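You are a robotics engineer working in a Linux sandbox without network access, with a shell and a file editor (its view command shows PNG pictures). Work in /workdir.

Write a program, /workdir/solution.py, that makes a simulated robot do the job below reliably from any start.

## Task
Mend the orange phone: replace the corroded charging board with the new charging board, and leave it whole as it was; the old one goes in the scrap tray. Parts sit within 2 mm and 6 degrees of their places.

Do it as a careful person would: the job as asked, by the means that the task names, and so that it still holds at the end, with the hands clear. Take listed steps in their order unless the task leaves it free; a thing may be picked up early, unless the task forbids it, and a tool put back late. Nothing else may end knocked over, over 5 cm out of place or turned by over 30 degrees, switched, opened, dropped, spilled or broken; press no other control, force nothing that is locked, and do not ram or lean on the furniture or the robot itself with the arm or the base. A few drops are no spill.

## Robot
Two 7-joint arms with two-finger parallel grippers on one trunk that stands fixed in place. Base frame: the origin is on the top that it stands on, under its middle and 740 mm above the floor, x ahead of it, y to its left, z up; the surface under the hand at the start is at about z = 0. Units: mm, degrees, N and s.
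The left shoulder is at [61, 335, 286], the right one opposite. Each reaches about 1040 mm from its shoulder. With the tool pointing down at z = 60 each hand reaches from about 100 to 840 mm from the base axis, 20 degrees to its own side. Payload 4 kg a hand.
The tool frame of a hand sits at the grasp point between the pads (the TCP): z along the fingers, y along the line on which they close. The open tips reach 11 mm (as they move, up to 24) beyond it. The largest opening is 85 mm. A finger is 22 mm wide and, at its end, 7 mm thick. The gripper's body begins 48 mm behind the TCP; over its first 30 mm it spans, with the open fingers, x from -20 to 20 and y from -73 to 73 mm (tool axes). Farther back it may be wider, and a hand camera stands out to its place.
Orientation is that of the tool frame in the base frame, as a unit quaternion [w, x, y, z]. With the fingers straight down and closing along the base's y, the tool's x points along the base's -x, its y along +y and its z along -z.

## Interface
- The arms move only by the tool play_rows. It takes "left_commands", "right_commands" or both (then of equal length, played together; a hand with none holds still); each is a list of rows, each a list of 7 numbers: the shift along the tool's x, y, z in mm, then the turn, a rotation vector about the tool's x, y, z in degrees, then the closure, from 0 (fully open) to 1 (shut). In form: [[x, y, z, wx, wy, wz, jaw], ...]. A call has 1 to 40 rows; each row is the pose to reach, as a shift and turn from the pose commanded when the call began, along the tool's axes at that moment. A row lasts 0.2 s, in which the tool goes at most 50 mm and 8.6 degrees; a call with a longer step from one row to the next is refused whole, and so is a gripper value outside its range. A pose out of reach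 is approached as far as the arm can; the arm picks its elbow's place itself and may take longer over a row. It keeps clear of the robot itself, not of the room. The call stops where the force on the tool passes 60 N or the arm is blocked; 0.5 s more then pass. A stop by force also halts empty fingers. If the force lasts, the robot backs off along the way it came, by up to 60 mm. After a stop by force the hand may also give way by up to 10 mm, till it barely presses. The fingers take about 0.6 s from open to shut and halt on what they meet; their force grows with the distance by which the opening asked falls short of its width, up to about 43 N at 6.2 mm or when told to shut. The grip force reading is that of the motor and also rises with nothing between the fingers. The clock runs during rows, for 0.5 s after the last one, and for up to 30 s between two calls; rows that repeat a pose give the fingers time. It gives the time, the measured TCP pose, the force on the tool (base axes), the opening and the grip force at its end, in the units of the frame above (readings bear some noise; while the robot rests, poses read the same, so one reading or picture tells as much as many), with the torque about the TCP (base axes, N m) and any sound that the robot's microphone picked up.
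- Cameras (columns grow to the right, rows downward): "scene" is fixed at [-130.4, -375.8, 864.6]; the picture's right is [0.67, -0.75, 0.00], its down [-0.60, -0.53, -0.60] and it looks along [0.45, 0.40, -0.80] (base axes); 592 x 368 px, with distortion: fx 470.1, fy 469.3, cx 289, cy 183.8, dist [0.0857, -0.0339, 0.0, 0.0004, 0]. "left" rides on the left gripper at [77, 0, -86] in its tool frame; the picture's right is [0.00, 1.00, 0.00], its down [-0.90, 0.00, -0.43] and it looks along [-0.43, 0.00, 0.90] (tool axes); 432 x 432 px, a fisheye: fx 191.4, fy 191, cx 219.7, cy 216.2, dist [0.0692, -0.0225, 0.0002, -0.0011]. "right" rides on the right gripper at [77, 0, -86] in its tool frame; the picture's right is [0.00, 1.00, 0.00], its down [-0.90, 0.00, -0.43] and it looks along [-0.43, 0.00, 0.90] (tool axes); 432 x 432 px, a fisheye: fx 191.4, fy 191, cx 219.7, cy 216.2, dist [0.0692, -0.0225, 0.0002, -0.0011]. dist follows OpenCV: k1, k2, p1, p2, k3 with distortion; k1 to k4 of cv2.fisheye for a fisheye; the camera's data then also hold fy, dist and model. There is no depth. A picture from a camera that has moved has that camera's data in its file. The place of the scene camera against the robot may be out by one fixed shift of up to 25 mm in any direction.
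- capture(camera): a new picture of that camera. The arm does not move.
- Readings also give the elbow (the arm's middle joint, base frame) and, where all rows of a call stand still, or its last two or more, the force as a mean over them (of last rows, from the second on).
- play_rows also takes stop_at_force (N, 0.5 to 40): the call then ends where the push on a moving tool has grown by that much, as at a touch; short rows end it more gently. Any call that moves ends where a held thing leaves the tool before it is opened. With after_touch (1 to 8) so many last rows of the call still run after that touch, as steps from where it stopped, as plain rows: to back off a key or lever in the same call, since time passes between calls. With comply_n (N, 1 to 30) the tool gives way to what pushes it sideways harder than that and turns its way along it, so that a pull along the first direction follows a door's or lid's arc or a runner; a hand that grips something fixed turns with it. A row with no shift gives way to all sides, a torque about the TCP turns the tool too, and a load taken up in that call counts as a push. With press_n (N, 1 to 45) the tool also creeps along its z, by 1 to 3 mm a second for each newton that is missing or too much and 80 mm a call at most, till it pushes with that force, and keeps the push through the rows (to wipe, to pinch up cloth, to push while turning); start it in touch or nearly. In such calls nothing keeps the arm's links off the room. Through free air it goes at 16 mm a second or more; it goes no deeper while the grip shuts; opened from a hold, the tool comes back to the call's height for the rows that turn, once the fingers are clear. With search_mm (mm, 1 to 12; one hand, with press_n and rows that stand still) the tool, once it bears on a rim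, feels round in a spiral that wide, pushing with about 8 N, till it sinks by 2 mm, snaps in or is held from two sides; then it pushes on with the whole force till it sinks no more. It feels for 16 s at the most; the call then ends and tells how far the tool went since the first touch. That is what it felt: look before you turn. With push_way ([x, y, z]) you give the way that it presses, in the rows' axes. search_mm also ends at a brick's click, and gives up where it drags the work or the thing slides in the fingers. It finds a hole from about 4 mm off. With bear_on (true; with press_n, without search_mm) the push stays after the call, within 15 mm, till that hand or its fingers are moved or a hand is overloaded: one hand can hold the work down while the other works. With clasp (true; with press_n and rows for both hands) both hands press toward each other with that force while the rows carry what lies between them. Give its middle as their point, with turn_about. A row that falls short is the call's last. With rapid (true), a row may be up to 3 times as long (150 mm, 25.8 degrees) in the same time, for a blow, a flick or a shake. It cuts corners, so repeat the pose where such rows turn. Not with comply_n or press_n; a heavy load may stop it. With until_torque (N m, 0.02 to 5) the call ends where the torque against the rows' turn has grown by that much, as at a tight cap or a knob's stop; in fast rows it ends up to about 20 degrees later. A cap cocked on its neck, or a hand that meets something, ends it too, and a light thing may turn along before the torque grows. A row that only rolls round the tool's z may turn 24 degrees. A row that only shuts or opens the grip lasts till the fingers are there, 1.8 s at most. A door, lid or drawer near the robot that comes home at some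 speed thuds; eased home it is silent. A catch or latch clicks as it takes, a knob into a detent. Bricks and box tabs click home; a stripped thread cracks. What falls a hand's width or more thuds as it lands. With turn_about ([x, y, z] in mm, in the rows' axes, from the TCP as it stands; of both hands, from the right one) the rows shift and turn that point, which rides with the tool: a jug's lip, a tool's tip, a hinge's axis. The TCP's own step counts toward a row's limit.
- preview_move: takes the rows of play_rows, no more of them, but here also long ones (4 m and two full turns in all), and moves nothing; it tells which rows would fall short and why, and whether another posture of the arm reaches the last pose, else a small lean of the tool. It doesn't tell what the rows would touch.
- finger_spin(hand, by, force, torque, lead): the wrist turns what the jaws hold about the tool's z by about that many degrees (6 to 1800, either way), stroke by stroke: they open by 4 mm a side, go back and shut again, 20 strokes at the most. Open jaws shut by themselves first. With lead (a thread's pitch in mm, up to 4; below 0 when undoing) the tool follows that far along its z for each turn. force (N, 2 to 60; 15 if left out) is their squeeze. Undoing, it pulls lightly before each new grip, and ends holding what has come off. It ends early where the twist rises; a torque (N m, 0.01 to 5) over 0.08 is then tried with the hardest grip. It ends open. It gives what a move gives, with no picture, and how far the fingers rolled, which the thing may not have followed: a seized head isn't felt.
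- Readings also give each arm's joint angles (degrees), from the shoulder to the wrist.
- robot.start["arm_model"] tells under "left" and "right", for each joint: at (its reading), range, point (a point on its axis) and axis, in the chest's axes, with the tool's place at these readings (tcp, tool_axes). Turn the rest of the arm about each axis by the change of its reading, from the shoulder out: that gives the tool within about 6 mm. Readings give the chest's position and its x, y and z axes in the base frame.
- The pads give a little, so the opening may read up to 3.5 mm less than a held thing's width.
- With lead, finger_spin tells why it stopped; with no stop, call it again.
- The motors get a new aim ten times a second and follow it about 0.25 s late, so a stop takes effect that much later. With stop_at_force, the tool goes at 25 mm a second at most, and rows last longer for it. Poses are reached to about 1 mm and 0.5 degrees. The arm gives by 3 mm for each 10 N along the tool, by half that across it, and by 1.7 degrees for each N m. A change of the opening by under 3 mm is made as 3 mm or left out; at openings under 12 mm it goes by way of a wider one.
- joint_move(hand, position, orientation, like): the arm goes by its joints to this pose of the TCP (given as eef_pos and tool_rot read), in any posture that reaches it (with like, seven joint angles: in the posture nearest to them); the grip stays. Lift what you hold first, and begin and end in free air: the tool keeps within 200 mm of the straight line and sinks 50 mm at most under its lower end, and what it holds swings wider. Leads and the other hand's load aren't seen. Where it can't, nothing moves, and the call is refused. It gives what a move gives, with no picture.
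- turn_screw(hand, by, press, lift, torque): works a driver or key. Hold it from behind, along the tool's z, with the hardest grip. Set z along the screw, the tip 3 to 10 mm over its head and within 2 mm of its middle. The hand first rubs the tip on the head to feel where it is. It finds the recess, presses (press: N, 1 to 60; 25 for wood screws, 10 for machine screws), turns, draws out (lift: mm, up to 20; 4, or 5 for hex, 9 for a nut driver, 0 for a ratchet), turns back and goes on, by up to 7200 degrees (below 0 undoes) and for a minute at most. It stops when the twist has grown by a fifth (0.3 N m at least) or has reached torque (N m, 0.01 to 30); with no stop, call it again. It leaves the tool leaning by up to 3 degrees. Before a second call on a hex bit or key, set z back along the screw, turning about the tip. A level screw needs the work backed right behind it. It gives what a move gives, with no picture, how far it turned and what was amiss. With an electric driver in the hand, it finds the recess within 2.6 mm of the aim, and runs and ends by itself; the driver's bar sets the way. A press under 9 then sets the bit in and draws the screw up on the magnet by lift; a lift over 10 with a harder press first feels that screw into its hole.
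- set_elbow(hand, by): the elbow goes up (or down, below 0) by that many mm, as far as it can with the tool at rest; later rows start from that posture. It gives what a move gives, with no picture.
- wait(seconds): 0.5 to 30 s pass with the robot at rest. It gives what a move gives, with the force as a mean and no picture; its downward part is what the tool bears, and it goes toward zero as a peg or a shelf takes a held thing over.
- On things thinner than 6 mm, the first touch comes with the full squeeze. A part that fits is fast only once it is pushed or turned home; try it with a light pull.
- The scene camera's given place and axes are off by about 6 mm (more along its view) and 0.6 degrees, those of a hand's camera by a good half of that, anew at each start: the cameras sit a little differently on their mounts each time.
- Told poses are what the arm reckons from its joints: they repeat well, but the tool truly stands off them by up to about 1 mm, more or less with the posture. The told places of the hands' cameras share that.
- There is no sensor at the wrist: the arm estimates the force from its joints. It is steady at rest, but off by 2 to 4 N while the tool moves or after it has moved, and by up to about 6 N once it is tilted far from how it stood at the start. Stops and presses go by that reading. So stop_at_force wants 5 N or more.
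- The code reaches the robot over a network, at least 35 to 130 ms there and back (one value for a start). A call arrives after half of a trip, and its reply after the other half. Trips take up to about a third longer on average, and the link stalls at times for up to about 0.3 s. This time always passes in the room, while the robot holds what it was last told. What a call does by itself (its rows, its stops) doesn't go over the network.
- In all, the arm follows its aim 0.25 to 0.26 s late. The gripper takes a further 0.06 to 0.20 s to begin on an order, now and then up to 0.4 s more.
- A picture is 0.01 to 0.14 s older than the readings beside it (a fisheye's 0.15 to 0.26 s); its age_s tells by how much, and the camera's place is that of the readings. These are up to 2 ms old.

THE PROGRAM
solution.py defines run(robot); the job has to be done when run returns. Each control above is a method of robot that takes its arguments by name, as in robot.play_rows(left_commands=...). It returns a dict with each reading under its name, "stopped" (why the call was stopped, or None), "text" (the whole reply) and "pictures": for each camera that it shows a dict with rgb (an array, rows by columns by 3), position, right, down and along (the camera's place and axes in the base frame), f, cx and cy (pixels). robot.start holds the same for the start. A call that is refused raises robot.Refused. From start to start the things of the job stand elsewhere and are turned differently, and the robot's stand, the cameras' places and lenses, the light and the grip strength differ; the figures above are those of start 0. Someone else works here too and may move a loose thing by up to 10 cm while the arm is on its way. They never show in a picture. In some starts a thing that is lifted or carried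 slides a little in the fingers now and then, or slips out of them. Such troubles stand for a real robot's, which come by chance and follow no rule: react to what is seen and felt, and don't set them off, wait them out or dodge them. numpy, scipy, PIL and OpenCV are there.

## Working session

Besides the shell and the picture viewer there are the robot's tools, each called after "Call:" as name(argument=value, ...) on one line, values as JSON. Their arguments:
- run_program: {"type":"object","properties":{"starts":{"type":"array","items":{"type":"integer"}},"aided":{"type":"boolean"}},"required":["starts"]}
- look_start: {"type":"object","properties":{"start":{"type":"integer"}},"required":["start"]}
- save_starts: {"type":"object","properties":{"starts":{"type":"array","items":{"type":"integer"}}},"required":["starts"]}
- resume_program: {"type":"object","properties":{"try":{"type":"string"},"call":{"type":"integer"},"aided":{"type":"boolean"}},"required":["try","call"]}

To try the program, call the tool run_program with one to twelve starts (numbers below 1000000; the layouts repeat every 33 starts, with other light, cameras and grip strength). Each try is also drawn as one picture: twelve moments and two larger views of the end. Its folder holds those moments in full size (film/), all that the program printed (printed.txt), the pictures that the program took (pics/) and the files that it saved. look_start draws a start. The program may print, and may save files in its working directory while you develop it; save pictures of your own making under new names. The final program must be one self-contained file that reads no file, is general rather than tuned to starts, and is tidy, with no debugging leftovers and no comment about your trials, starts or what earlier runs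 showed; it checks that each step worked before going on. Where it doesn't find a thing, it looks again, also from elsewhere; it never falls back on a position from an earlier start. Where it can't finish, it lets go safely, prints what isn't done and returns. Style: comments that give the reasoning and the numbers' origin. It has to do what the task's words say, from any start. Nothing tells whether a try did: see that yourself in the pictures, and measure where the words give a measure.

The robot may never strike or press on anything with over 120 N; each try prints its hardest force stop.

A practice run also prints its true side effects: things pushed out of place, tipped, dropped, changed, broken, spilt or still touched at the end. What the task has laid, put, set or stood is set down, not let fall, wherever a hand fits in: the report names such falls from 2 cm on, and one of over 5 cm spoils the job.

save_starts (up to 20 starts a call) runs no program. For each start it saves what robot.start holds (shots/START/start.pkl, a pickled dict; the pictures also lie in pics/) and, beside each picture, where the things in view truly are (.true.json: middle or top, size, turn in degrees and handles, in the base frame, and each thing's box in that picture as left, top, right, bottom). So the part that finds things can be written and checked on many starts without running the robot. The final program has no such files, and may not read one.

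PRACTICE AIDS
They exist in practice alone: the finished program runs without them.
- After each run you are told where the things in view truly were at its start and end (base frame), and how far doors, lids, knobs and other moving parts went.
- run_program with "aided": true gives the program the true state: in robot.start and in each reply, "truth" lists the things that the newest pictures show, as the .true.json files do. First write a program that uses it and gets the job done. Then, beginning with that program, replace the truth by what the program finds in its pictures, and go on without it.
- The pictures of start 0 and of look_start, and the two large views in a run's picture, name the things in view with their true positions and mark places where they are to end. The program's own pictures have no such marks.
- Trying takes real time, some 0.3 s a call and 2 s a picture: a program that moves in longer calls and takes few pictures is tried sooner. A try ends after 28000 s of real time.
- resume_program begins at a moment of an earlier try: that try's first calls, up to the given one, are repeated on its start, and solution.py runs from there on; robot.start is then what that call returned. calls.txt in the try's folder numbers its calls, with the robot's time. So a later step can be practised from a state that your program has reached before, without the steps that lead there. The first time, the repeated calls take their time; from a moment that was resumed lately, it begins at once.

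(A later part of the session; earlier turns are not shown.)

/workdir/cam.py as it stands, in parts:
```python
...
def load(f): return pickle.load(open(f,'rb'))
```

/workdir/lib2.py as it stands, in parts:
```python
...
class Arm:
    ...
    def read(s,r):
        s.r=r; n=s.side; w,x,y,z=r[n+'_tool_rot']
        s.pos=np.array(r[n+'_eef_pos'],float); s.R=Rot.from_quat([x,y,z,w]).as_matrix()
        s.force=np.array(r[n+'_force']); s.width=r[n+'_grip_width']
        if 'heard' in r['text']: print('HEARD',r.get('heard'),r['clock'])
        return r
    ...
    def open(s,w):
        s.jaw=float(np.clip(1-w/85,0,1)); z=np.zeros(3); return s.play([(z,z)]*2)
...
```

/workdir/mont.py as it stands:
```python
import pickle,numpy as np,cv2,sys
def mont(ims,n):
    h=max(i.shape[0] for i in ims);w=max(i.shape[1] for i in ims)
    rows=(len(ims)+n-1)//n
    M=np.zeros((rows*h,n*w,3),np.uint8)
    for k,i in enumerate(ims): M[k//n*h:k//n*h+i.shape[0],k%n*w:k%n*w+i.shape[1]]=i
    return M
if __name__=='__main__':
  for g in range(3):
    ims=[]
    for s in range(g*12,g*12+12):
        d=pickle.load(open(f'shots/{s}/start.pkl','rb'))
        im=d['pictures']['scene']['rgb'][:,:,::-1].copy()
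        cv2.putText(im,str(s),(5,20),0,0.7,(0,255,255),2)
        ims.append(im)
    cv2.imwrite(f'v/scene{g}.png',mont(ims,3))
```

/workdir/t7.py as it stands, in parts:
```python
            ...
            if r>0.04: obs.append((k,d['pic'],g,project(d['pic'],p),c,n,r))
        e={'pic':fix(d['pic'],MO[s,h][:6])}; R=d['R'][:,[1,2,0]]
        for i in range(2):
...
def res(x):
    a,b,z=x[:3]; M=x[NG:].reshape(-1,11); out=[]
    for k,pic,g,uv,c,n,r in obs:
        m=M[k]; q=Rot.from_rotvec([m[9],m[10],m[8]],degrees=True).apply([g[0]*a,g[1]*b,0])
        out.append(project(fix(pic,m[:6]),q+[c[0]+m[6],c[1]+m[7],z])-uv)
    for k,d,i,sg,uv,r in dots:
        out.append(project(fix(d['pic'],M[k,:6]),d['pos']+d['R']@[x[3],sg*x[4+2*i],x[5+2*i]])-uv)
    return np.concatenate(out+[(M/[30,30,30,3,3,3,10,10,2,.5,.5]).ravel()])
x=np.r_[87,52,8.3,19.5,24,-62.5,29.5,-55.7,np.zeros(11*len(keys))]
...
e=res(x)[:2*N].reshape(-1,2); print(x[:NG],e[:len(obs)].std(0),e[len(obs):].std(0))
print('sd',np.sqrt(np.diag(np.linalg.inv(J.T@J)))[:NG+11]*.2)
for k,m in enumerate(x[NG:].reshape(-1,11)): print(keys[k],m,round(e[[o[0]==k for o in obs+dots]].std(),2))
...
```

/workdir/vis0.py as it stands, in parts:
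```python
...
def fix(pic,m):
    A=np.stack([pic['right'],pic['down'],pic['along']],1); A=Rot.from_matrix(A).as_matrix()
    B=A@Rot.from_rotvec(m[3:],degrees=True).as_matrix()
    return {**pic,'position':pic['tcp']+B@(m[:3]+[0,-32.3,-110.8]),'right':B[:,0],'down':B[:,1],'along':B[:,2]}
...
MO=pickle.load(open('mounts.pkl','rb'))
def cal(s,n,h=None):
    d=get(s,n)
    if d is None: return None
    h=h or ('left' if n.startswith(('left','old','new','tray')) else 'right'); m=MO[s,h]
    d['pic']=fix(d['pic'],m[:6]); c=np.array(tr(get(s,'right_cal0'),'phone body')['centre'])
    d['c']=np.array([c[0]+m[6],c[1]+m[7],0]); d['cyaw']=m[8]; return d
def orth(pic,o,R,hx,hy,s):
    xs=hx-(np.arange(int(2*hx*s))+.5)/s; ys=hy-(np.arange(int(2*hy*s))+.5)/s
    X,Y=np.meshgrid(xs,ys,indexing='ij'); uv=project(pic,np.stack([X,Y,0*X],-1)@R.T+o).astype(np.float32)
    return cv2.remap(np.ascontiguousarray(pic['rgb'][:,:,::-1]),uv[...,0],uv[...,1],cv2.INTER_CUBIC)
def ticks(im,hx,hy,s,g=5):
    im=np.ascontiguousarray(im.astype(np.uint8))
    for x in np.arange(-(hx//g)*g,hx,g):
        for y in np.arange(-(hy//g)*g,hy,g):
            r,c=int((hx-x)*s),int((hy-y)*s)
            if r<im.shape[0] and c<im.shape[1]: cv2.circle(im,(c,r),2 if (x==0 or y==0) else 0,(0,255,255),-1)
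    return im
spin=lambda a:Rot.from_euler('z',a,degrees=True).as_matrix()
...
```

View /workdir/v/a.png

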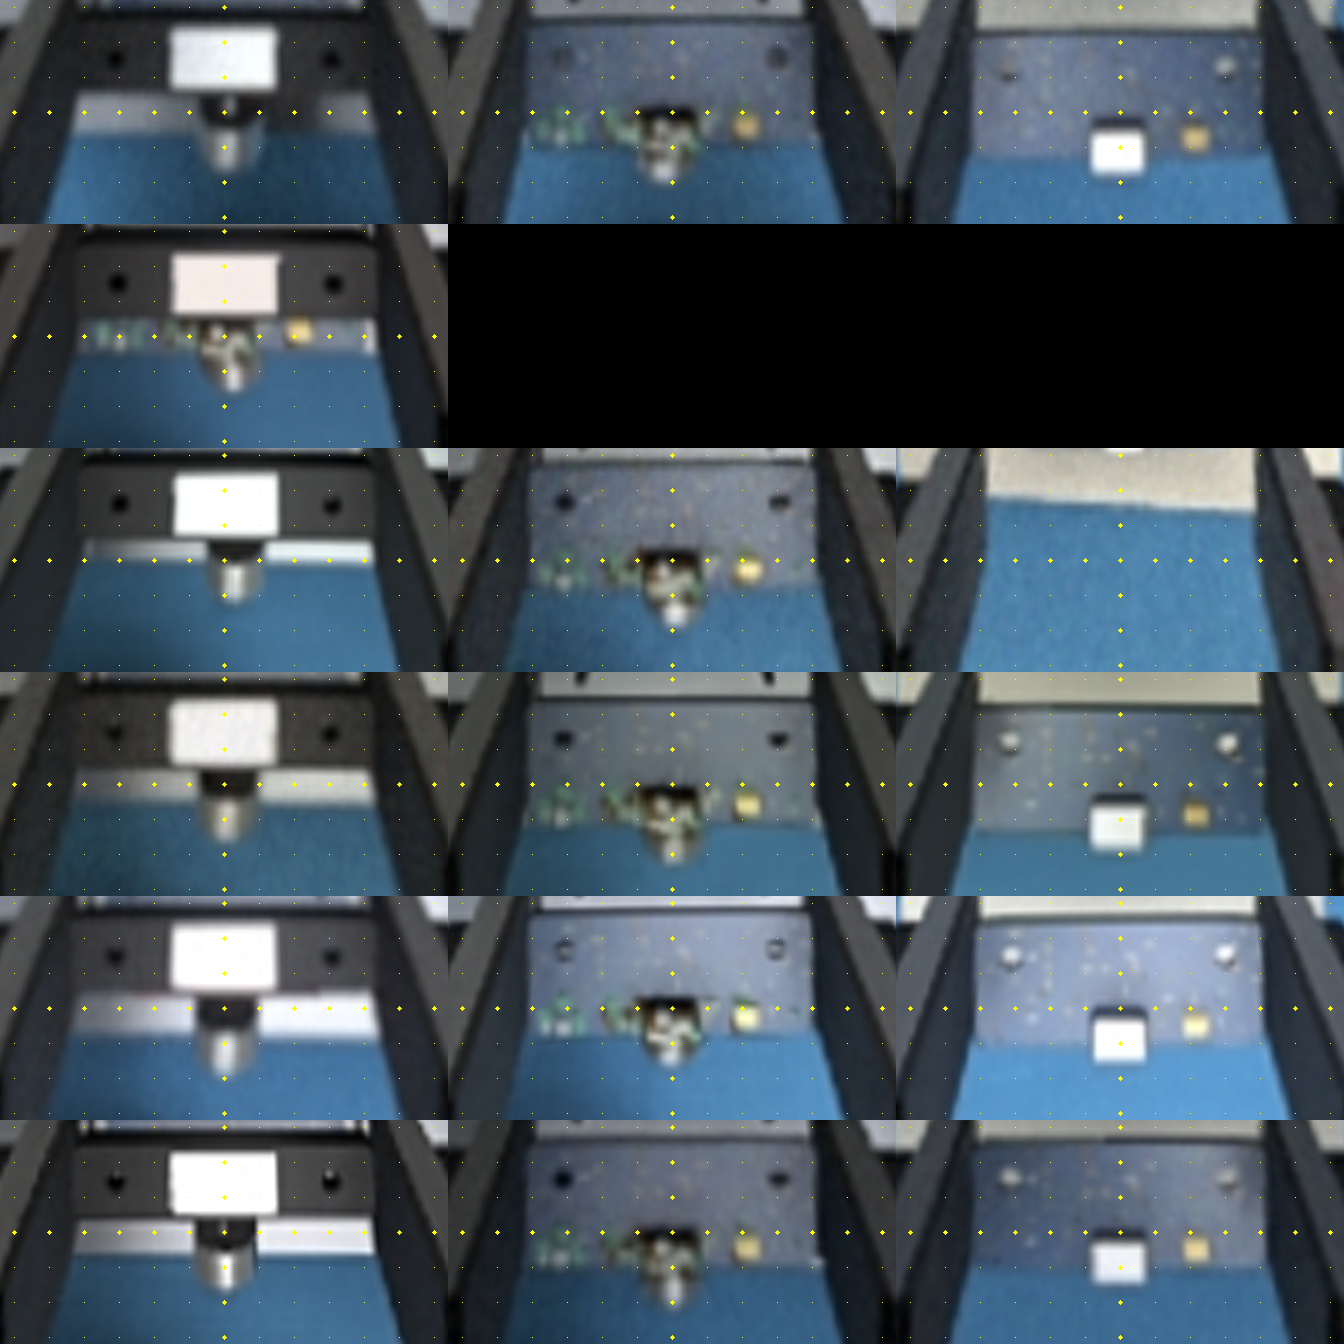

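```bash
cd /workdir && python - <<'E'
s=open('t7.py').read()
s=s.replace("a,b,z=x[:3]; M","a,b,z=x[:3]; z=11; M").replace("print('sd'","0 and print('sd'").replace("e={'pic':fix(d['pic'],MO[s,h][:6])}","e={'pic':fix(d['pic'],MO[s,h][:6]+[0,4.3,-9,0,0,0])}")
open('t7.py','w').write(s)
E
python t7.py | cut -c1-120 | (head -5; tail -1) && cp mounts2.pkl mounts.pkl && cat > t9.py <<'E'
from vis0 import *
from mont import mont
def avg(n,x,z,hx,hy,sc,ss=(0,3,4,5,10,21,22)):
    a=[]
    for s in ss:
        d=cal(s,n); im=orth(d['pic'],d['c']+[x,0,z],spin(d['cyaw']),hx,hy,sc).astype(np.float32); a.append(im)
    return ticks(np.mean(a,0),hx,hy,sc)
A=avg('right_cal1',0,40,72,37,5); B=avg('coil_view',-9,38.7,72,37,5); C=avg('cover_grip',0,40,72,37,5); D=avg('new_done',0,33,72,37,5)
cv2.imwrite('v/a.png',np.hstack([A,C,B,D]))
E
python t9.py
```

```text
350 360 [0.64359736 0.91635525 1.03499222]
[ 86.92  51.98   8.3   16.16  25.3  -63.72  31.23 -56.78] [0.22 0.2 ] [0.19 0.19]
(0, 'right') [ 0.28  2.49  1.15 -0.19 -0.3   0.2   0.13  0.04 -0.1  -0.04 -0.  ] 0.16
(0, 'left') [-2.77  0.05 -3.56 -0.14  0.05 -0.02  0.12 -0.09  0.16 -0.07  0.02] 0.19
(1, 'right') [ 3.39 -2.02 -2.77 -0.09  0.05  0.23  0.03 -0.14  0.11 -0.    0.09] 0.21
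```

View /workdir/v/a.png

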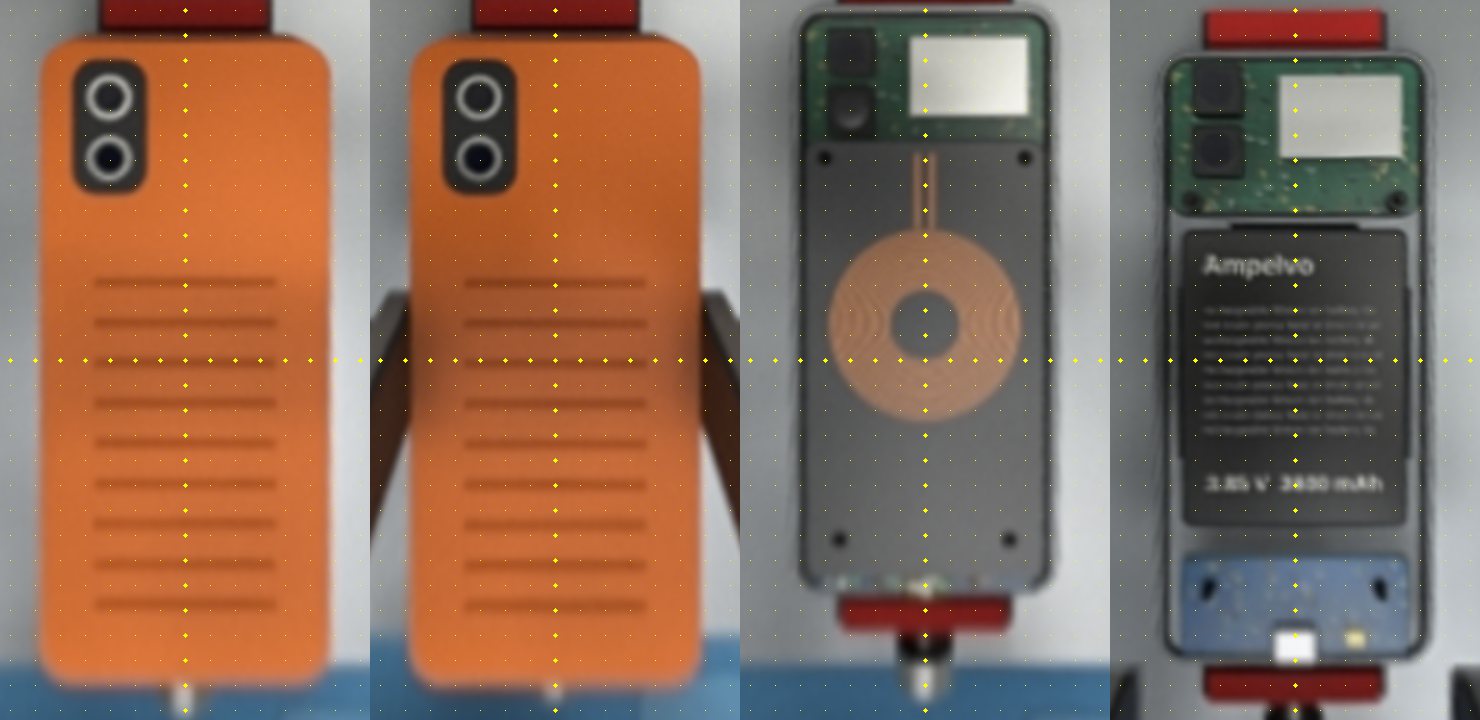

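```bash
cd /workdir && cat > t10.py <<'E'
from vis0 import *
from mont import mont
def avg(n,x,z,hx,hy,sc,ss=(0,3,4,5,10,21,22)):
    a=[]
    for s in ss:
        d=cal(s,n); im=orth(d['pic'],d['c']+[x,0,z],spin(d['cyaw']),hx,hy,sc).astype(np.float32); a.append(im)
    return ticks(np.mean(a,0),hx,hy,sc,2)
ims=[avg(n,-45,z,19,30,12) for n,z in [('speaker_view',37),('speaker_done',37),('old_view',33),('new_done',33)]]
cv2.imwrite('v/a.png',mont(ims,2))
E
python t10.py
```

```text
(no output)
```

View /workdir/v/a.png

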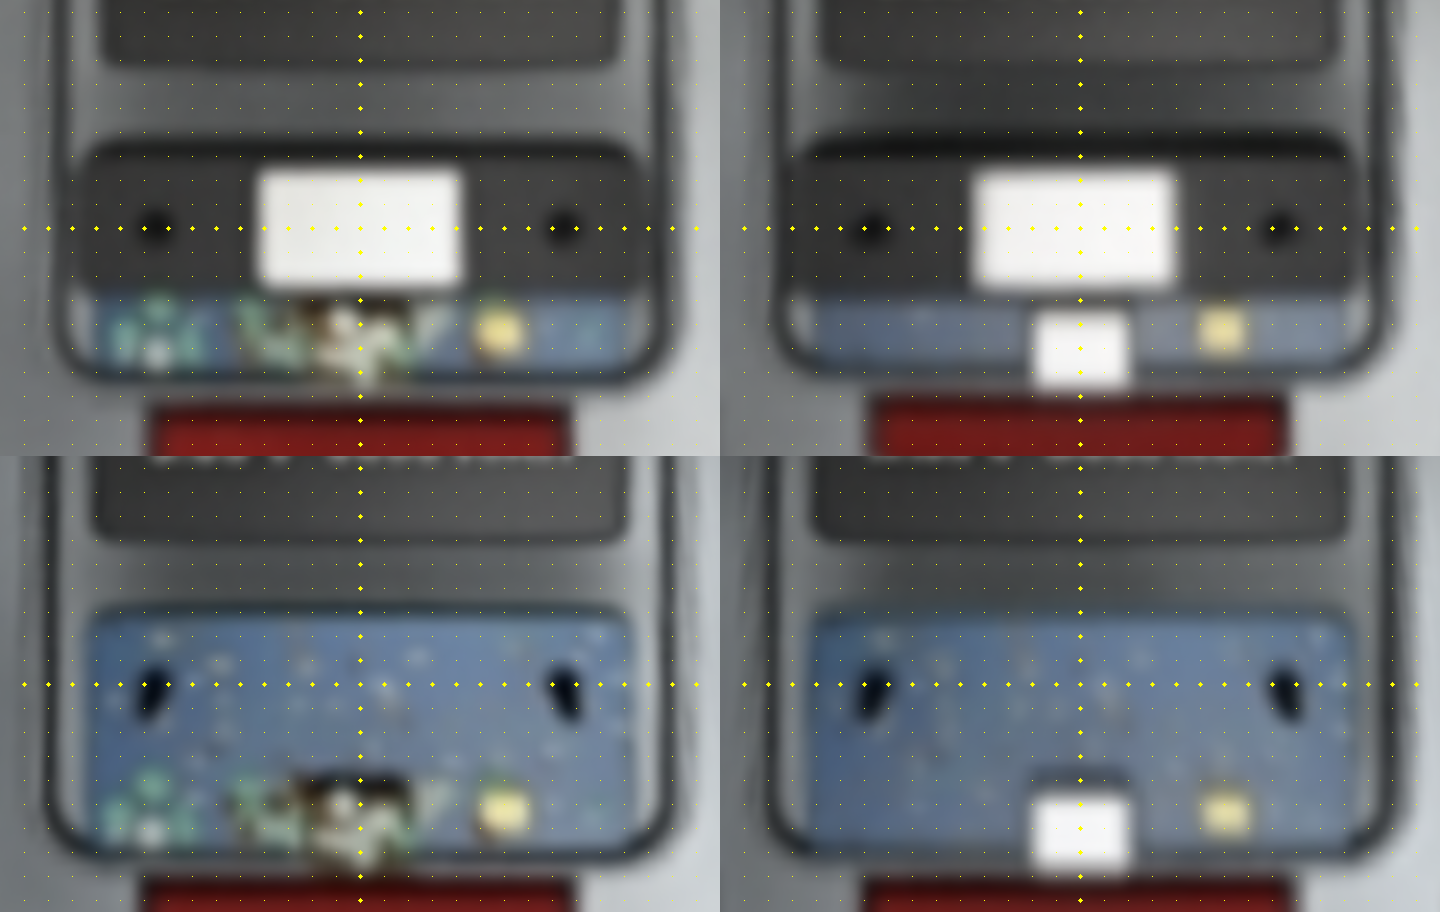

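```bash
cd /workdir && cat > p1_geom.py <<'E'
from dataclasses import dataclass

import cv2
import numpy as np
from scipy.ndimage import gaussian_filter1d, map_coordinates
from scipy.spatial.transform import Rotation

inv, norm = np.linalg.inv, np.linalg.norm


# ------------------------------------------------------------------ poses (4 x 4 matrices)

def pose(x=0, y=0, z=0, yaw=0, pitch=0, roll=0):
    matrix = np.eye(4)
    matrix[:3, :3] = Rotation.from_rotvec([roll, pitch, yaw], degrees=True).as_matrix()
    matrix[:3, 3] = x, y, z
    return matrix


def apply(matrix, points):
    return np.asarray(points, float) @ matrix[:3, :3].T + matrix[:3, 3]


def yaw_of(matrix):
    return np.degrees(np.arctan2(matrix[1, 0], matrix[0, 0]))


def tilt_of(matrix):
    return np.degrees(np.arccos(np.clip(matrix[2, 2], -1, 1)))


def level(matrix, z=None):
    """The same place and heading with the tilt taken out, at height z if that is given."""
    return pose(*matrix[:2, 3], matrix[2, 3] if z is None else z, yaw_of(matrix))


def raised(matrix, by):
    return pose(z=by) @ matrix


def solve(misfits, spread):
    """The numbers that make misfits(numbers) small (in pixels), each kept near zero by its
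    spread. Misfits well over 0.4 px, twice the cameras' noise, are outliers and count little."""
    spread = np.asarray(spread, float)
    numbers = np.zeros(len(spread))
    for scale in (3, 1.5, 0.8, 0.4, 0.4, 0.4):
        now = misfits(numbers)
        slopes = np.stack([(misfits(numbers + step) - now) / 1e-3
                           for step in 1e-3 * np.eye(len(spread))], 1)
        weighted = slopes.T / (0.3 ** 2 * (1 + (now / scale) ** 2))
        numbers = numbers - np.linalg.solve(weighted @ slopes + np.diag(spread ** -2),
                                            weighted @ now + numbers / spread ** 2)
    return numbers
E
cat > p2_model.py <<'E'


# ------------------------------------------------------------------ what things look like

# The way in which the colour (red, green, blue) changes from outside an edge to inside it.
BRIGHT, DARK, ANY = (0.58, 0.58, 0.58), (-0.58, -0.58, -0.58), (0, 0, 0)
WARM, COOL = (0.75, 0.1, -0.65), (-0.75, -0.1, 0.65)
BLUE, GREEN = (-0.8, -0.5, 0.3), (-0.7, -0.3, -0.65)


def box(x0, x1, y0, y1, colour, z=0, wall=0, corner=0.5, step=2.5):
    """Samples of a rectangle's edges. A sample is its place (3), its outward normal (3), its
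    colour change (3) and the depth of the wall under it. Rounded corners are left out."""
    def along(low, high):
        count = max(2, round((high - low - 2 * corner) / step))
        return low + corner + (np.arange(count) + 0.5) * (high - low - 2 * corner) / count
    rows = [(x, y, z, side, 0, 0) for x, side in ((x0, -1), (x1, 1)) for y in along(y0, y1)]
    rows += [(x, y, z, 0, side, 0) for y, side in ((y0, -1), (y1, 1)) for x in along(x0, x1)]
    return np.array([(*row, *colour, wall) for row in rows], float)


def ring(x, radius, colour, count):
    angles = np.arange(count) * 2 * np.pi / count
    return np.array([(x + radius * c, radius * s, 0, c, s, 0, *colour, 0)
                     for c, s in zip(np.cos(angles), np.sin(angles))])


@dataclass
class Part:
    """A part in its own frame: the origin lies in its top face between the places where the
    fingers take it, x points to the phone's camera end and z up."""
    name: str
    width: float            # along y, where it is gripped
    length: tuple           # from, to along x
    thickness: float
    seat: np.ndarray        # its pose in the holder's frame
    outline: np.ndarray     # edge samples against whatever it lies on
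    marks: np.ndarray       # edge samples within its own face

    @property
    def edges(self):
        return np.vstack([self.outline, self.marks])


GOLD_PLUG = box(-11.5, -8.5, -14, -10, WARM, z=0.7, corner=0.3)
USB_SOCKET = box(-13.7, -7.3, -3.9, 3.9, BRIGHT, z=3, step=2)
BOARD_OUTLINE = box(-14, 6, -23, 23, ANY, wall=1, corner=2)

COVER = Part('back cover', 58, (-64, 64), 11.7, pose(0, 0, 39.7),
             box(-64, 64, -29, 29, WARM, wall=11, corner=9, step=8),
             box(33, 60, 7.7, 22.5, COOL, z=0.5, corner=4))
COIL = Part('coil plate', 48, (-44, 44), 1.7, pose(-9, 0, 38.7),
            box(-44, 44, -24, 24, DARK, wall=1.7, corner=3, step=8),
            np.vstack([ring(7, 19, WARM, 20), ring(7, 7, COOL, 10),
                       box(26, 42, -2, 2, WARM)[4:]]))
SPEAKER = Part('loudspeaker box', 48, (-6, 6), 4, pose(-45, 0, 37),
               box(-6, 6, -24, 24, DARK, wall=4, corner=2.5, step=4),
               box(-4.7, 4.7, -8.3, 8.3, BRIGHT, step=2))
OLD_BOARD = Part('corroded board', 46, (-14, 6), 1, pose(-45, 0, 33), BOARD_OUTLINE, GOLD_PLUG)
NEW_BOARD = Part('new board', 46, (-14, 6), 1, pose(-45, 0, 33), BOARD_OUTLINE,
                 np.vstack([GOLD_PLUG, USB_SOCKET]))

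# The holder's frame lies on the mat under the phone's middle. Its four screws show a dark dot.
SCREWS = np.array([(87 * a, 52 * b, 11) for a in (1, -1) for b in (1, -1)], float)
# The dark pin holes in the links of the open fingers, in the hand's frame.
PIN_HOLES = np.array([(16.2, y * side, z) for y, z in ((25.3, 63.7), (31.2, 56.8))
                      for side in (1, -1)])
# The camera in the hand's frame as the robot's data give it, in the camera's own axes.
LEVER = np.array([0, -32.3, -110.8])
E
cat > p3_view.py <<'E'


# ------------------------------------------------------------------ pictures

def tip_depth(opening):
    """How far the fingertips reach beyond the TCP: they swing on links of 57 mm, from 11 mm
    when open to 24 mm when shut."""
    return np.sqrt(57.15 ** 2 - max(0, opening / 2 - 5) ** 2) - 33.05 + 0.3 * min(1, opening / 46)


class View:
    """A picture of a hand's camera. The hand's frame is the tool frame with z turned up."""

    def __init__(self, picture, hand, opening, mount):
        self.picture, self.hand, self.opening = picture, hand, opening
        self.rgb = picture['rgb'].astype(np.float32)
        self.axes = np.stack([picture[key] for key in ('right', 'down', 'along')], 1)
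        self.camera = self.camera_for(mount)

    def camera_for(self, mount):
        """The camera's pose, given by how much it sits shifted and turned on its mount."""
        camera = np.eye(4)
        camera[:3, :3], camera[:3, 3] = self.axes, self.hand[:3, 3]
        return camera @ pose(0, 0, 0, *mount[3:]) @ pose(*(LEVER + mount[:3]))

    def pixels(self, points, camera=None):
        camera = self.camera if camera is None else camera
        x, y, z = np.moveaxis((np.asarray(points) - camera[:3, 3]) @ camera[:3, :3], -1, 0)
        radius = np.hypot(x, y) + 1e-9
        angle = np.arctan2(radius, z)
        picture = self.picture
        bent = angle * np.polyval([*picture['dist'][::-1], 1], angle ** 2) / radius
        return np.stack([picture['cx'] + picture['f'] * x * bent,
                         picture['cy'] + picture['fy'] * y * bent], -1)

    def colours(self, points):
        where = self.pixels(points).astype(np.float32)
        return cv2.remap(self.rgb, where[..., 0], where[..., 1], cv2.INTER_CUBIC)

    def sees(self, points):
        """False for points outside the fisheye's circle or behind the gripper."""
        inside = norm(self.pixels(points) - (np.array(self.rgb.shape[:2]) - 1) / 2, axis=-1) < 208
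        eye = apply(inv(self.hand), self.camera[:3, 3])
        ray = apply(inv(self.hand), points) - eye

        def crossing(x):
            share = np.minimum((x - eye[0]) / np.minimum(ray[..., 0], -1e-6), 1)
            return np.abs(eye[1] + share * ray[..., 1]), eye[2] + share * ray[..., 2]
        (front_y, front_z), (back_y, _) = crossing(12), crossing(-12)
        inner, tip = self.opening / 2, -tip_depth(self.opening)
        # A finger is 22 mm wide; it thickens from 7 mm at the tip toward its links.
        outer = inner + 9 + 0.45 * (front_z - tip)
        finger = (front_z > tip - 1) & (back_y > inner - 1) & (front_y < outer)
        return inside & ~((ray[..., 0] + eye[0] < 12) & (finger | (front_z > tip + 55)))

    def plan(self, frame, half, scale=1):
        """The plane z = 0 of a frame as seen square on, and the points behind its pixels."""
        steps = np.arange(-round(half * scale), round(half * scale) + 1) / scale
        x, y = np.meshgrid(steps, steps, indexing='ij')
        points = apply(frame, np.stack([x, y, 0 * x], -1))
        return self.colours(points), points


def find_dot(view, frame, reach, clear):
    """The pixel of a dark dot within `reach` of a frame's origin, with brighter ground all
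    round it at the distance `clear`; None if there is none."""
    scale, margin = 5, 25
    colours, points = view.plan(frame, reach + margin / scale, scale)
    grey = cv2.GaussianBlur(np.log(colours.mean(2).clip(0) + 10), (0, 0), 0.27 * clear * scale)
    around = np.min([np.roll(grey, np.round(clear * scale * np.array([np.cos(a), np.sin(a)]))
                             .astype(int), (0, 1)) for a in np.arange(8) * np.pi / 4], 0)
    depth = (around - grey)[margin:-margin, margin:-margin]
    row, column = np.add(np.unravel_index(depth.argmax(), depth.shape), margin)
    near = np.s_[row - 6:row + 7, column - 6:column + 7]
    dark = (cv2.GaussianBlur(grey, (0, 0), 1.3 * scale) - grey)[near]
    weight = (dark - 0.5 * dark.max()).clip(0)
    if depth.max() < 0.04 or not weight.any():
        return None
    return view.pixels(np.average(points[near].reshape(-1, 3), 0, weight.ravel()))


def find_screws(view, holder, reach):
    """Pairs of a screw's place in the holder's frame and its pixel."""
    found = [(screw, find_dot(view, holder @ pose(*screw), reach, 2.6))
             for screw in SCREWS[view.sees(apply(holder, SCREWS))]]
    return [pair for pair in found if pair[1] is not None]


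def calibrate(views, holder):
    """The camera's offset on its mount and the holder's pose, from views with open fingers.
    The screws give the camera's turn. The pin holes then give its place against the fingers,
    free of the arm's own errors. Returns None if too few of them agree."""
    mount = np.zeros(6)
    for reach in (11, 3):
        screws = [(view, *pair) for view in views for pair in find_screws(view, holder, reach)]
        holes = [(view, point, find_dot(view, view.hand @ pose(*point, pitch=90), 3.5, 1.8))
                 for view in views for point in PIN_HOLES if reach < 11]
        holes = [hole for hole in holes if hole[2] is not None]
        if len(screws) < 2 * len(views) + 1:
            return None

        def misfits(numbers):
            cameras = {view: view.camera_for(numbers[:6]) for view in views}
            moved = holder @ pose(*numbers[6:])
            return np.concatenate(
                [view.pixels(apply(moved, at), cameras[view]) - seen for view, at, seen in screws]
                + [view.pixels(apply(view.hand, at), cameras[view]) - seen
                   for view, at, seen in holes])
        # The mount is off by about 3 mm, more along the view, and 0.3 degrees.
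        numbers = solve(misfits, [3, 3, 8, 0.4, 0.4, 0.4, 20, 20, 0.3 if holes else 0.01, 5])
        good = np.abs(misfits(numbers)).reshape(-1, 2).max(1) < 1
        mount, holder = numbers[:6], holder @ pose(*numbers[6:])
        for view in views:
            view.camera = view.camera_for(mount)
    if good[:len(screws)].sum() > 2 * len(views) and good[len(screws):].sum() > 2 * len(views):
        return mount, holder
    return None


def refine_holder(view, holder):
    """The holder as this view has it: the arm's small errors change with its posture."""
    screws = find_screws(view, holder, 3)
    if len(screws) < 2:
        return holder
    return holder @ pose(*solve(lambda numbers: np.concatenate(
        [view.pixels(apply(holder @ pose(*numbers), at)) - seen for at, seen in screws]),
        [0.6, 0.6, 0.1, 0.05]))


def silhouette(view, edges, at):
    """The samples' places in the part's frame: where a wall faces the camera, its foot."""
    eye = apply(inv(at), view.camera[:3, 3])
    facing = ((eye - edges[:, :3]) * edges[:, 3:6]).sum(1) > 0
    return edges[:, :3] - np.outer(facing * edges[:, 9], [0, 0, 1])


def match_edges(view, edges, at, reach):
    """Looks across each edge sample for the step in colour that belongs there. Returns the
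    visible samples, the pixels of their steps, their normals in the picture and the steps'
    steepness (grey levels per mm)."""
    points = silhouette(view, edges, at)
    visible = view.sees(apply(at, points))
    points, normals, colours = points[visible], edges[visible, 3:6], edges[visible, 6:9]
    if not len(points):
        return points, points[:, :2], points[:, :2], np.zeros(0)
    across = np.arange(-reach - 1.2, reach + 1.3, 0.2)
    tangents = np.cross(normals, [0, 0, 1])
    lines = points[:, None] + across[:, None] * normals[:, None]
    profile = np.mean([view.colours(apply(at, lines + side * tangents[:, None]))
                       for side in (-0.7, 0, 0.7)], 0)
    change = -gaussian_filter1d(profile, 2, axis=1, order=1) / 0.2
    steep = np.where(colours.any(1)[:, None], (change * colours[:, None]).sum(2),
                     norm(change, axis=2))
    # Of two steps, the nearer is preferred unless the other is clearly the steeper.
    best = (steep * (1 - 0.4 * (across / reach) ** 2))[:, 6:-6].argmax(1) + 6
    near = np.clip(best[:, None] + np.arange(-4, 5), 0, len(across) - 1)
    weight = np.take_along_axis(steep, near, 1)
    peak = weight.max(1)
    weight = (weight - 0.7 * peak[:, None]).clip(1e-6)
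    offset = (across[near] * weight).sum(1) / weight.sum(1)
    found = view.pixels(apply(at, points + offset[:, None] * normals))
    run = view.pixels(apply(at, points + tangents)) - view.pixels(apply(at, points - tangents))
    return points, found, run[:, ::-1] * [1, -1] / norm(run, axis=1)[:, None], peak


def fit(views, edges, guess, spread, reach=3):
    """Moves a pose from `guess` till the edges lie on those in the views; spread is its
    uncertainty (x, y, z, yaw, pitch, roll). Returns the pose and the share of edges that fit."""
    at = guess
    for span in (reach, min(reach, 2), 1.2):
        matches = [(view, *match_edges(view, edges, at, span)) for view in views]
        # The grain of the pictures makes steps of up to about 6 grey levels per mm.
        clear = np.concatenate([match[4] for match in matches]) > 7
        if clear.sum() < 6:
            return guess, 0

        def misfits(numbers):
            moved = guess @ pose(*numbers)
            return np.concatenate([((view.pixels(apply(moved, points)) - found) * normals).sum(1)
                                   for view, points, found, normals, _ in matches])[clear]
        numbers = solve(misfits, spread)
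        at = guess @ pose(*numbers)
    return at, (np.abs(misfits(numbers)) < 0.7).sum() / max(len(clear), len(edges) * 0.6)
E
cat > dev.py <<'E'
import pickle,glob,sys
exec(''.join(open(f).read() for f in ['p1_geom.py','p2_model.py','p3_view.py']))
np.set_printoptions(precision=2,suppress=True,linewidth=170)
STARTS={0:'runs/015_start0',**{s:f'runs/016_start{s}' for s in [1,2,3,4,5,10,21,22]}}
def raw(s,n):
    try: return pickle.load(open(f'{STARTS[s]}/{n}.pkl','rb'))
    except FileNotFoundError: return None
def mk(d,mount):
    H=np.eye(4); H[:3,:3]=d['R']@np.diag([1.,-1,-1]); H[:3,3]=d['pos']; v=View(d['pic'],H,d['w'],mount); v.truth=d['truth']; return v
def tr(v,name):
    for t in (v['truth'] if isinstance(v,dict) else v.truth):
        if t['name']==name and 'centre' in t: return t
def six(T): return np.r_[T[:3,3],Rotation.from_matrix(T[:3,:3]).as_rotvec(degrees=True)[::-1]]
try: CAL=pickle.load(open('cal.pkl','rb'))
except Exception: CAL={}
def side(n): return 'left' if n.startswith(('left','old','new','tray')) else 'right'
def get(s,n):
    d=raw(s,n); return d and mk(d,CAL[s,side(n)][0])
def holder(s,n): return CAL[s,side(n)][1]
def draw(v,edges,at,half=35,sc=6):
    im=np.ascontiguousarray(v.plan(at,half,sc)[0][::-1,::-1,::-1].clip(0,255).astype(np.uint8))
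    P=apply(at,silhouette(v,edges,at)); ok=v.sees(P); e=apply(inv(at),v.camera[:3,3]); Q=apply(inv(at),P); Q=e+(Q-e)*(e[2]/(e[2]-Q[:,2]))[:,None]
    for q,k in zip(Q,ok): cv2.circle(im,(int(round((half-q[1])*sc)),int(round((half-q[0])*sc))),1,(0,255,0) if k else (0,0,255),-1)
    return im
from mont import mont
E
cat > t11.py <<'E'
from dev import *
import time
for names in (['mid','cal0','cal1','cal2','cal3'],['high','mid','cal0'],['mid','cal0','cal1']):
  out={}; t=time.time()
  for s in STARTS:
    c=tr(raw(s,'right_cal0'),'phone body')['centre']
    for h in('right','left'):
        vs=[mk(raw(s,f'{h}_{n}'),np.zeros(6)) for n in names]
        r=calibrate(vs,pose(c[0]+2,c[1]-2,0,1)); out[s,h]=r
        if r is None: print('fail',s,h)
  if names[-1]=='cal3': ref=out
  D=np.array([np.r_[out[k][0]-ref[k][0],six(inv(ref[k][1])@out[k][1])[:4]] for k in out if out[k]])
  print(names,round(time.time()-t,1),'\n',D.mean(0),'\n',D.std(0))
print(np.array([np.r_[r[0],six(r[1])[:4]] for r in ref.values()]))
pickle.dump(out,open('cal.pkl','wb'))
E
python t11.py
```

```text
['mid', 'cal0', 'cal1', 'cal2', 'cal3'] 10.1 
 [ 0.  0.  0.  0.  0.  0. -0.  0.  0. -0.] 
 [0. 0. 0. 0. 0. 0. 0. 0. 0. 0.]
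fail 0 right
fail 10 right
['high', 'mid', 'cal0'] 4.4 
 [-0.02  0.07  0.01 -0.05  0.01 -0.05 -0.16  0.16  0.03  0.04] 
 [0.07 0.1  0.03 0.12 0.11 0.08 0.32 0.23 0.1  0.18]
['mid', 'cal0', 'cal1'] 5.2 
 [-0.06  0.04  0.    0.02 -0.07 -0.03 -0.09  0.16  0.02 -0.05] 
 [0.06 0.08 0.02 0.06 0.07 0.07 0.24 0.17 0.06 0.08]
[[  0.29   2.47   1.15   0.17  -0.28  -0.19 187.11  10.03  -0.15  -0.07]
 [ -2.78   0.05  -3.54  -0.02   0.05  -0.14 187.07   9.9   -0.12   0.16]
 [  3.36  -2.03  -2.78   0.25   0.03  -0.1  186.92 -40.09   0.09   0.06]
 [  3.73  -0.17   1.22  -0.06   0.51   0.47 186.84 -39.93  -0.18   0.1 ]
 [  4.04  -0.68  10.68   0.22  -0.04   0.06 186.57 -39.84  -0.09  -0.03]
 [  1.6   -1.98  -2.16  -0.04   0.12  -0.1  187.06 -40.    -0.04   0.25]
 [ -0.24   0.39  -0.81   0.17  -0.05  -0.5  186.73 -40.43  -0.31  -0.1 ]
 [  1.01   1.88  -2.38   0.18   0.42   0.34 186.5  -39.9   -0.04   0.08]
 [  1.49   0.8   -6.12   0.09   0.42  -0.28 187.24 -40.02  -0.06   0.02]
 [ -0.59  -1.45   8.63  -0.42   0.36  -0.1  186.84 -39.9   -0.04   0.27]
 [ -0.13   3.32   0.58   0.07   0.08  -0.01 186.99 -39.85  -0.11   0.13]
 [  0.49   1.42  -8.8    0.19   0.25  -0.06 187.27 -39.72   0.04   0.03]
 [ -1.53   3.27  -8.85  -0.03   0.22  -0.09 186.9   10.8    0.2    0.28]
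 [  0.63  -0.95   3.85   0.51   0.07  -0.24 186.77   9.65  -0.42  -0.18]
 [ -0.07  -0.91   5.45  -0.09  -0.     0.11 187.52 -39.61   0.13   0.22]
 [  0.85   3.48  -1.41  -0.22   0.31  -0.   187.6  -39.85  -0.01   0.1 ]
 [ -0.17   1.08  -3.63   0.18   0.15   0.13 187.24  10.01  -0.04   0.04]
 [ -0.82   4.58  -1.58  -0.09   0.4   -0.11 186.91  10.75  -0.39   0.04]]
```

```bash
cd /workdir && cat > t12.py <<'E'
from dev import *
ims=[]
for part,names in [(COVER,['right_cal0','right_cal1','cover_done']),(COIL,['coil_view','coil_done']),(SPEAKER,['speaker_view','speaker_done']),(OLD_BOARD,['old_view','left_cal0']),(NEW_BOARD,['new_done'])]:
    for n in names:
      for sp in ([2,2,.01,3,.01,.01],[2,2,3,3,3,3]):
        R=[]
        for s in STARTS:
            v=get(s,n)
            if v is None or (s in(1,2) and ('done' in n or part is OLD_BOARD)): continue
            H=refine_holder(v,holder(s,n)); g=H@part.seat
            at,sc=fit([v],part.edges,g@pose(1,-1,0,1),sp); R.append(np.r_[six(inv(g)@at),sc])
        R=np.array(R); print(f'{n:13}',R.mean(0),R.std(0),R[:,-1].min().round(2))
      ims.append(draw(v,part.edges,at,70 if part in(COVER,COIL) else 35,2.5 if part in(COVER,COIL) else 5))
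cv2.imwrite('v/a.png',mont(ims,5))
E
sed -i 's/^@dataclass$/@dataclass(eq=False)/' p2_model.py; python t12.py
```

```text
right_cal0    [ 0.32  0.02  0.   -0.09  0.    0.    0.95] [0.08 0.05 0.   0.03 0.   0.   0.02] 0.92
right_cal0    [ 0.51 -0.06  0.33 -0.02  0.76  0.65  0.99] [0.11 0.07 0.16 0.04 0.35 0.36 0.01] 0.98
right_cal1    [-0.43  0.08  0.   -0.13  0.   -0.    0.9 ] [0.2  0.05 0.   0.03 0.   0.   0.07] 0.82
right_cal1    [-0.13  0.15  0.07 -0.11  0.59 -0.67  0.95] [0.15 0.05 0.27 0.03 0.12 0.34 0.03] 0.92
cover_done    [ 0.35  0.09 -0.   -0.18  0.    0.    0.95] [0.08 0.04 0.   0.13 0.   0.   0.02] 0.9
cover_done    [ 0.58  0.07  0.05 -0.1   0.9   0.28  1.  ] [0.11 0.08 0.2  0.12 0.4  0.52 0.01] 0.98
coil_view     [ 0.24  0.    0.    0.36 -0.   -0.    0.57] [0.16 0.07 0.   0.43 0.   0.   0.06] 0.46
coil_view     [ 1.54  0.03  4.16 -0.13 -3.81 -0.15  0.68] [0.19 0.11 0.76 0.3  0.63 0.43 0.08] 0.54
coil_done     [ 0.38 -0.05  0.    0.78 -0.    0.    0.6 ] [0.32 0.32 0.   0.33 0.   0.   0.04] 0.56
coil_done     [ 1.45 -0.    3.7   0.1  -3.44 -0.41  0.62] [0.5  0.29 1.02 0.29 0.97 0.67 0.09] 0.5
speaker_view  [0.29 0.08 0.   0.   0.   0.   0.83] [0.14 0.11 0.   0.18 0.   0.   0.02] 0.8
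speaker_view  [ 1.84  0.01  4.1  -0.32  0.17  0.91  0.85] [0.47 0.15 1.2  0.19 2.18 0.94 0.03] 0.8
speaker_done  [0.14 0.33 0.   0.19 0.   0.   0.79] [0.28 0.4  0.   0.42 0.   0.   0.05] 0.7
speaker_done  [ 1.9   0.16  3.49  0.44  1.38 -0.71  0.85] [1.12 0.27 2.14 1.51 2.89 3.09 0.04] 0.8
old_view      [-0.56 -0.02  0.   -0.19  0.    0.    0.7 ] [0.67 0.42 0.   1.6  0.   0.   0.14] 0.48
old_view      [  3.62   0.07   9.19  -0.51 -10.7    0.7    0.85] [0.44 0.16 0.93 0.85 4.39 1.36 0.06] 0.74
left_cal0     [-1.02 -0.04  0.    0.24  0.    0.    0.75] [0.23 0.31 0.   0.35 0.   0.   0.09] 0.65
left_cal0     [  4.55   0.06  10.3   -0.64 -10.66   0.4    0.82] [0.3  0.11 0.38 0.31 2.5  0.88 0.05] 0.74
new_done      [-0.59 -0.25  0.   -0.12 -0.   -0.    0.65] [0.77 0.34 0.   1.6  0.   0.   0.08] 0.5
new_done      [ 3.34 -0.15  8.26 -0.53 -7.28  1.31  0.73] [1.04 0.33 2.1  0.66 2.69 1.72 0.07] 0.65
```

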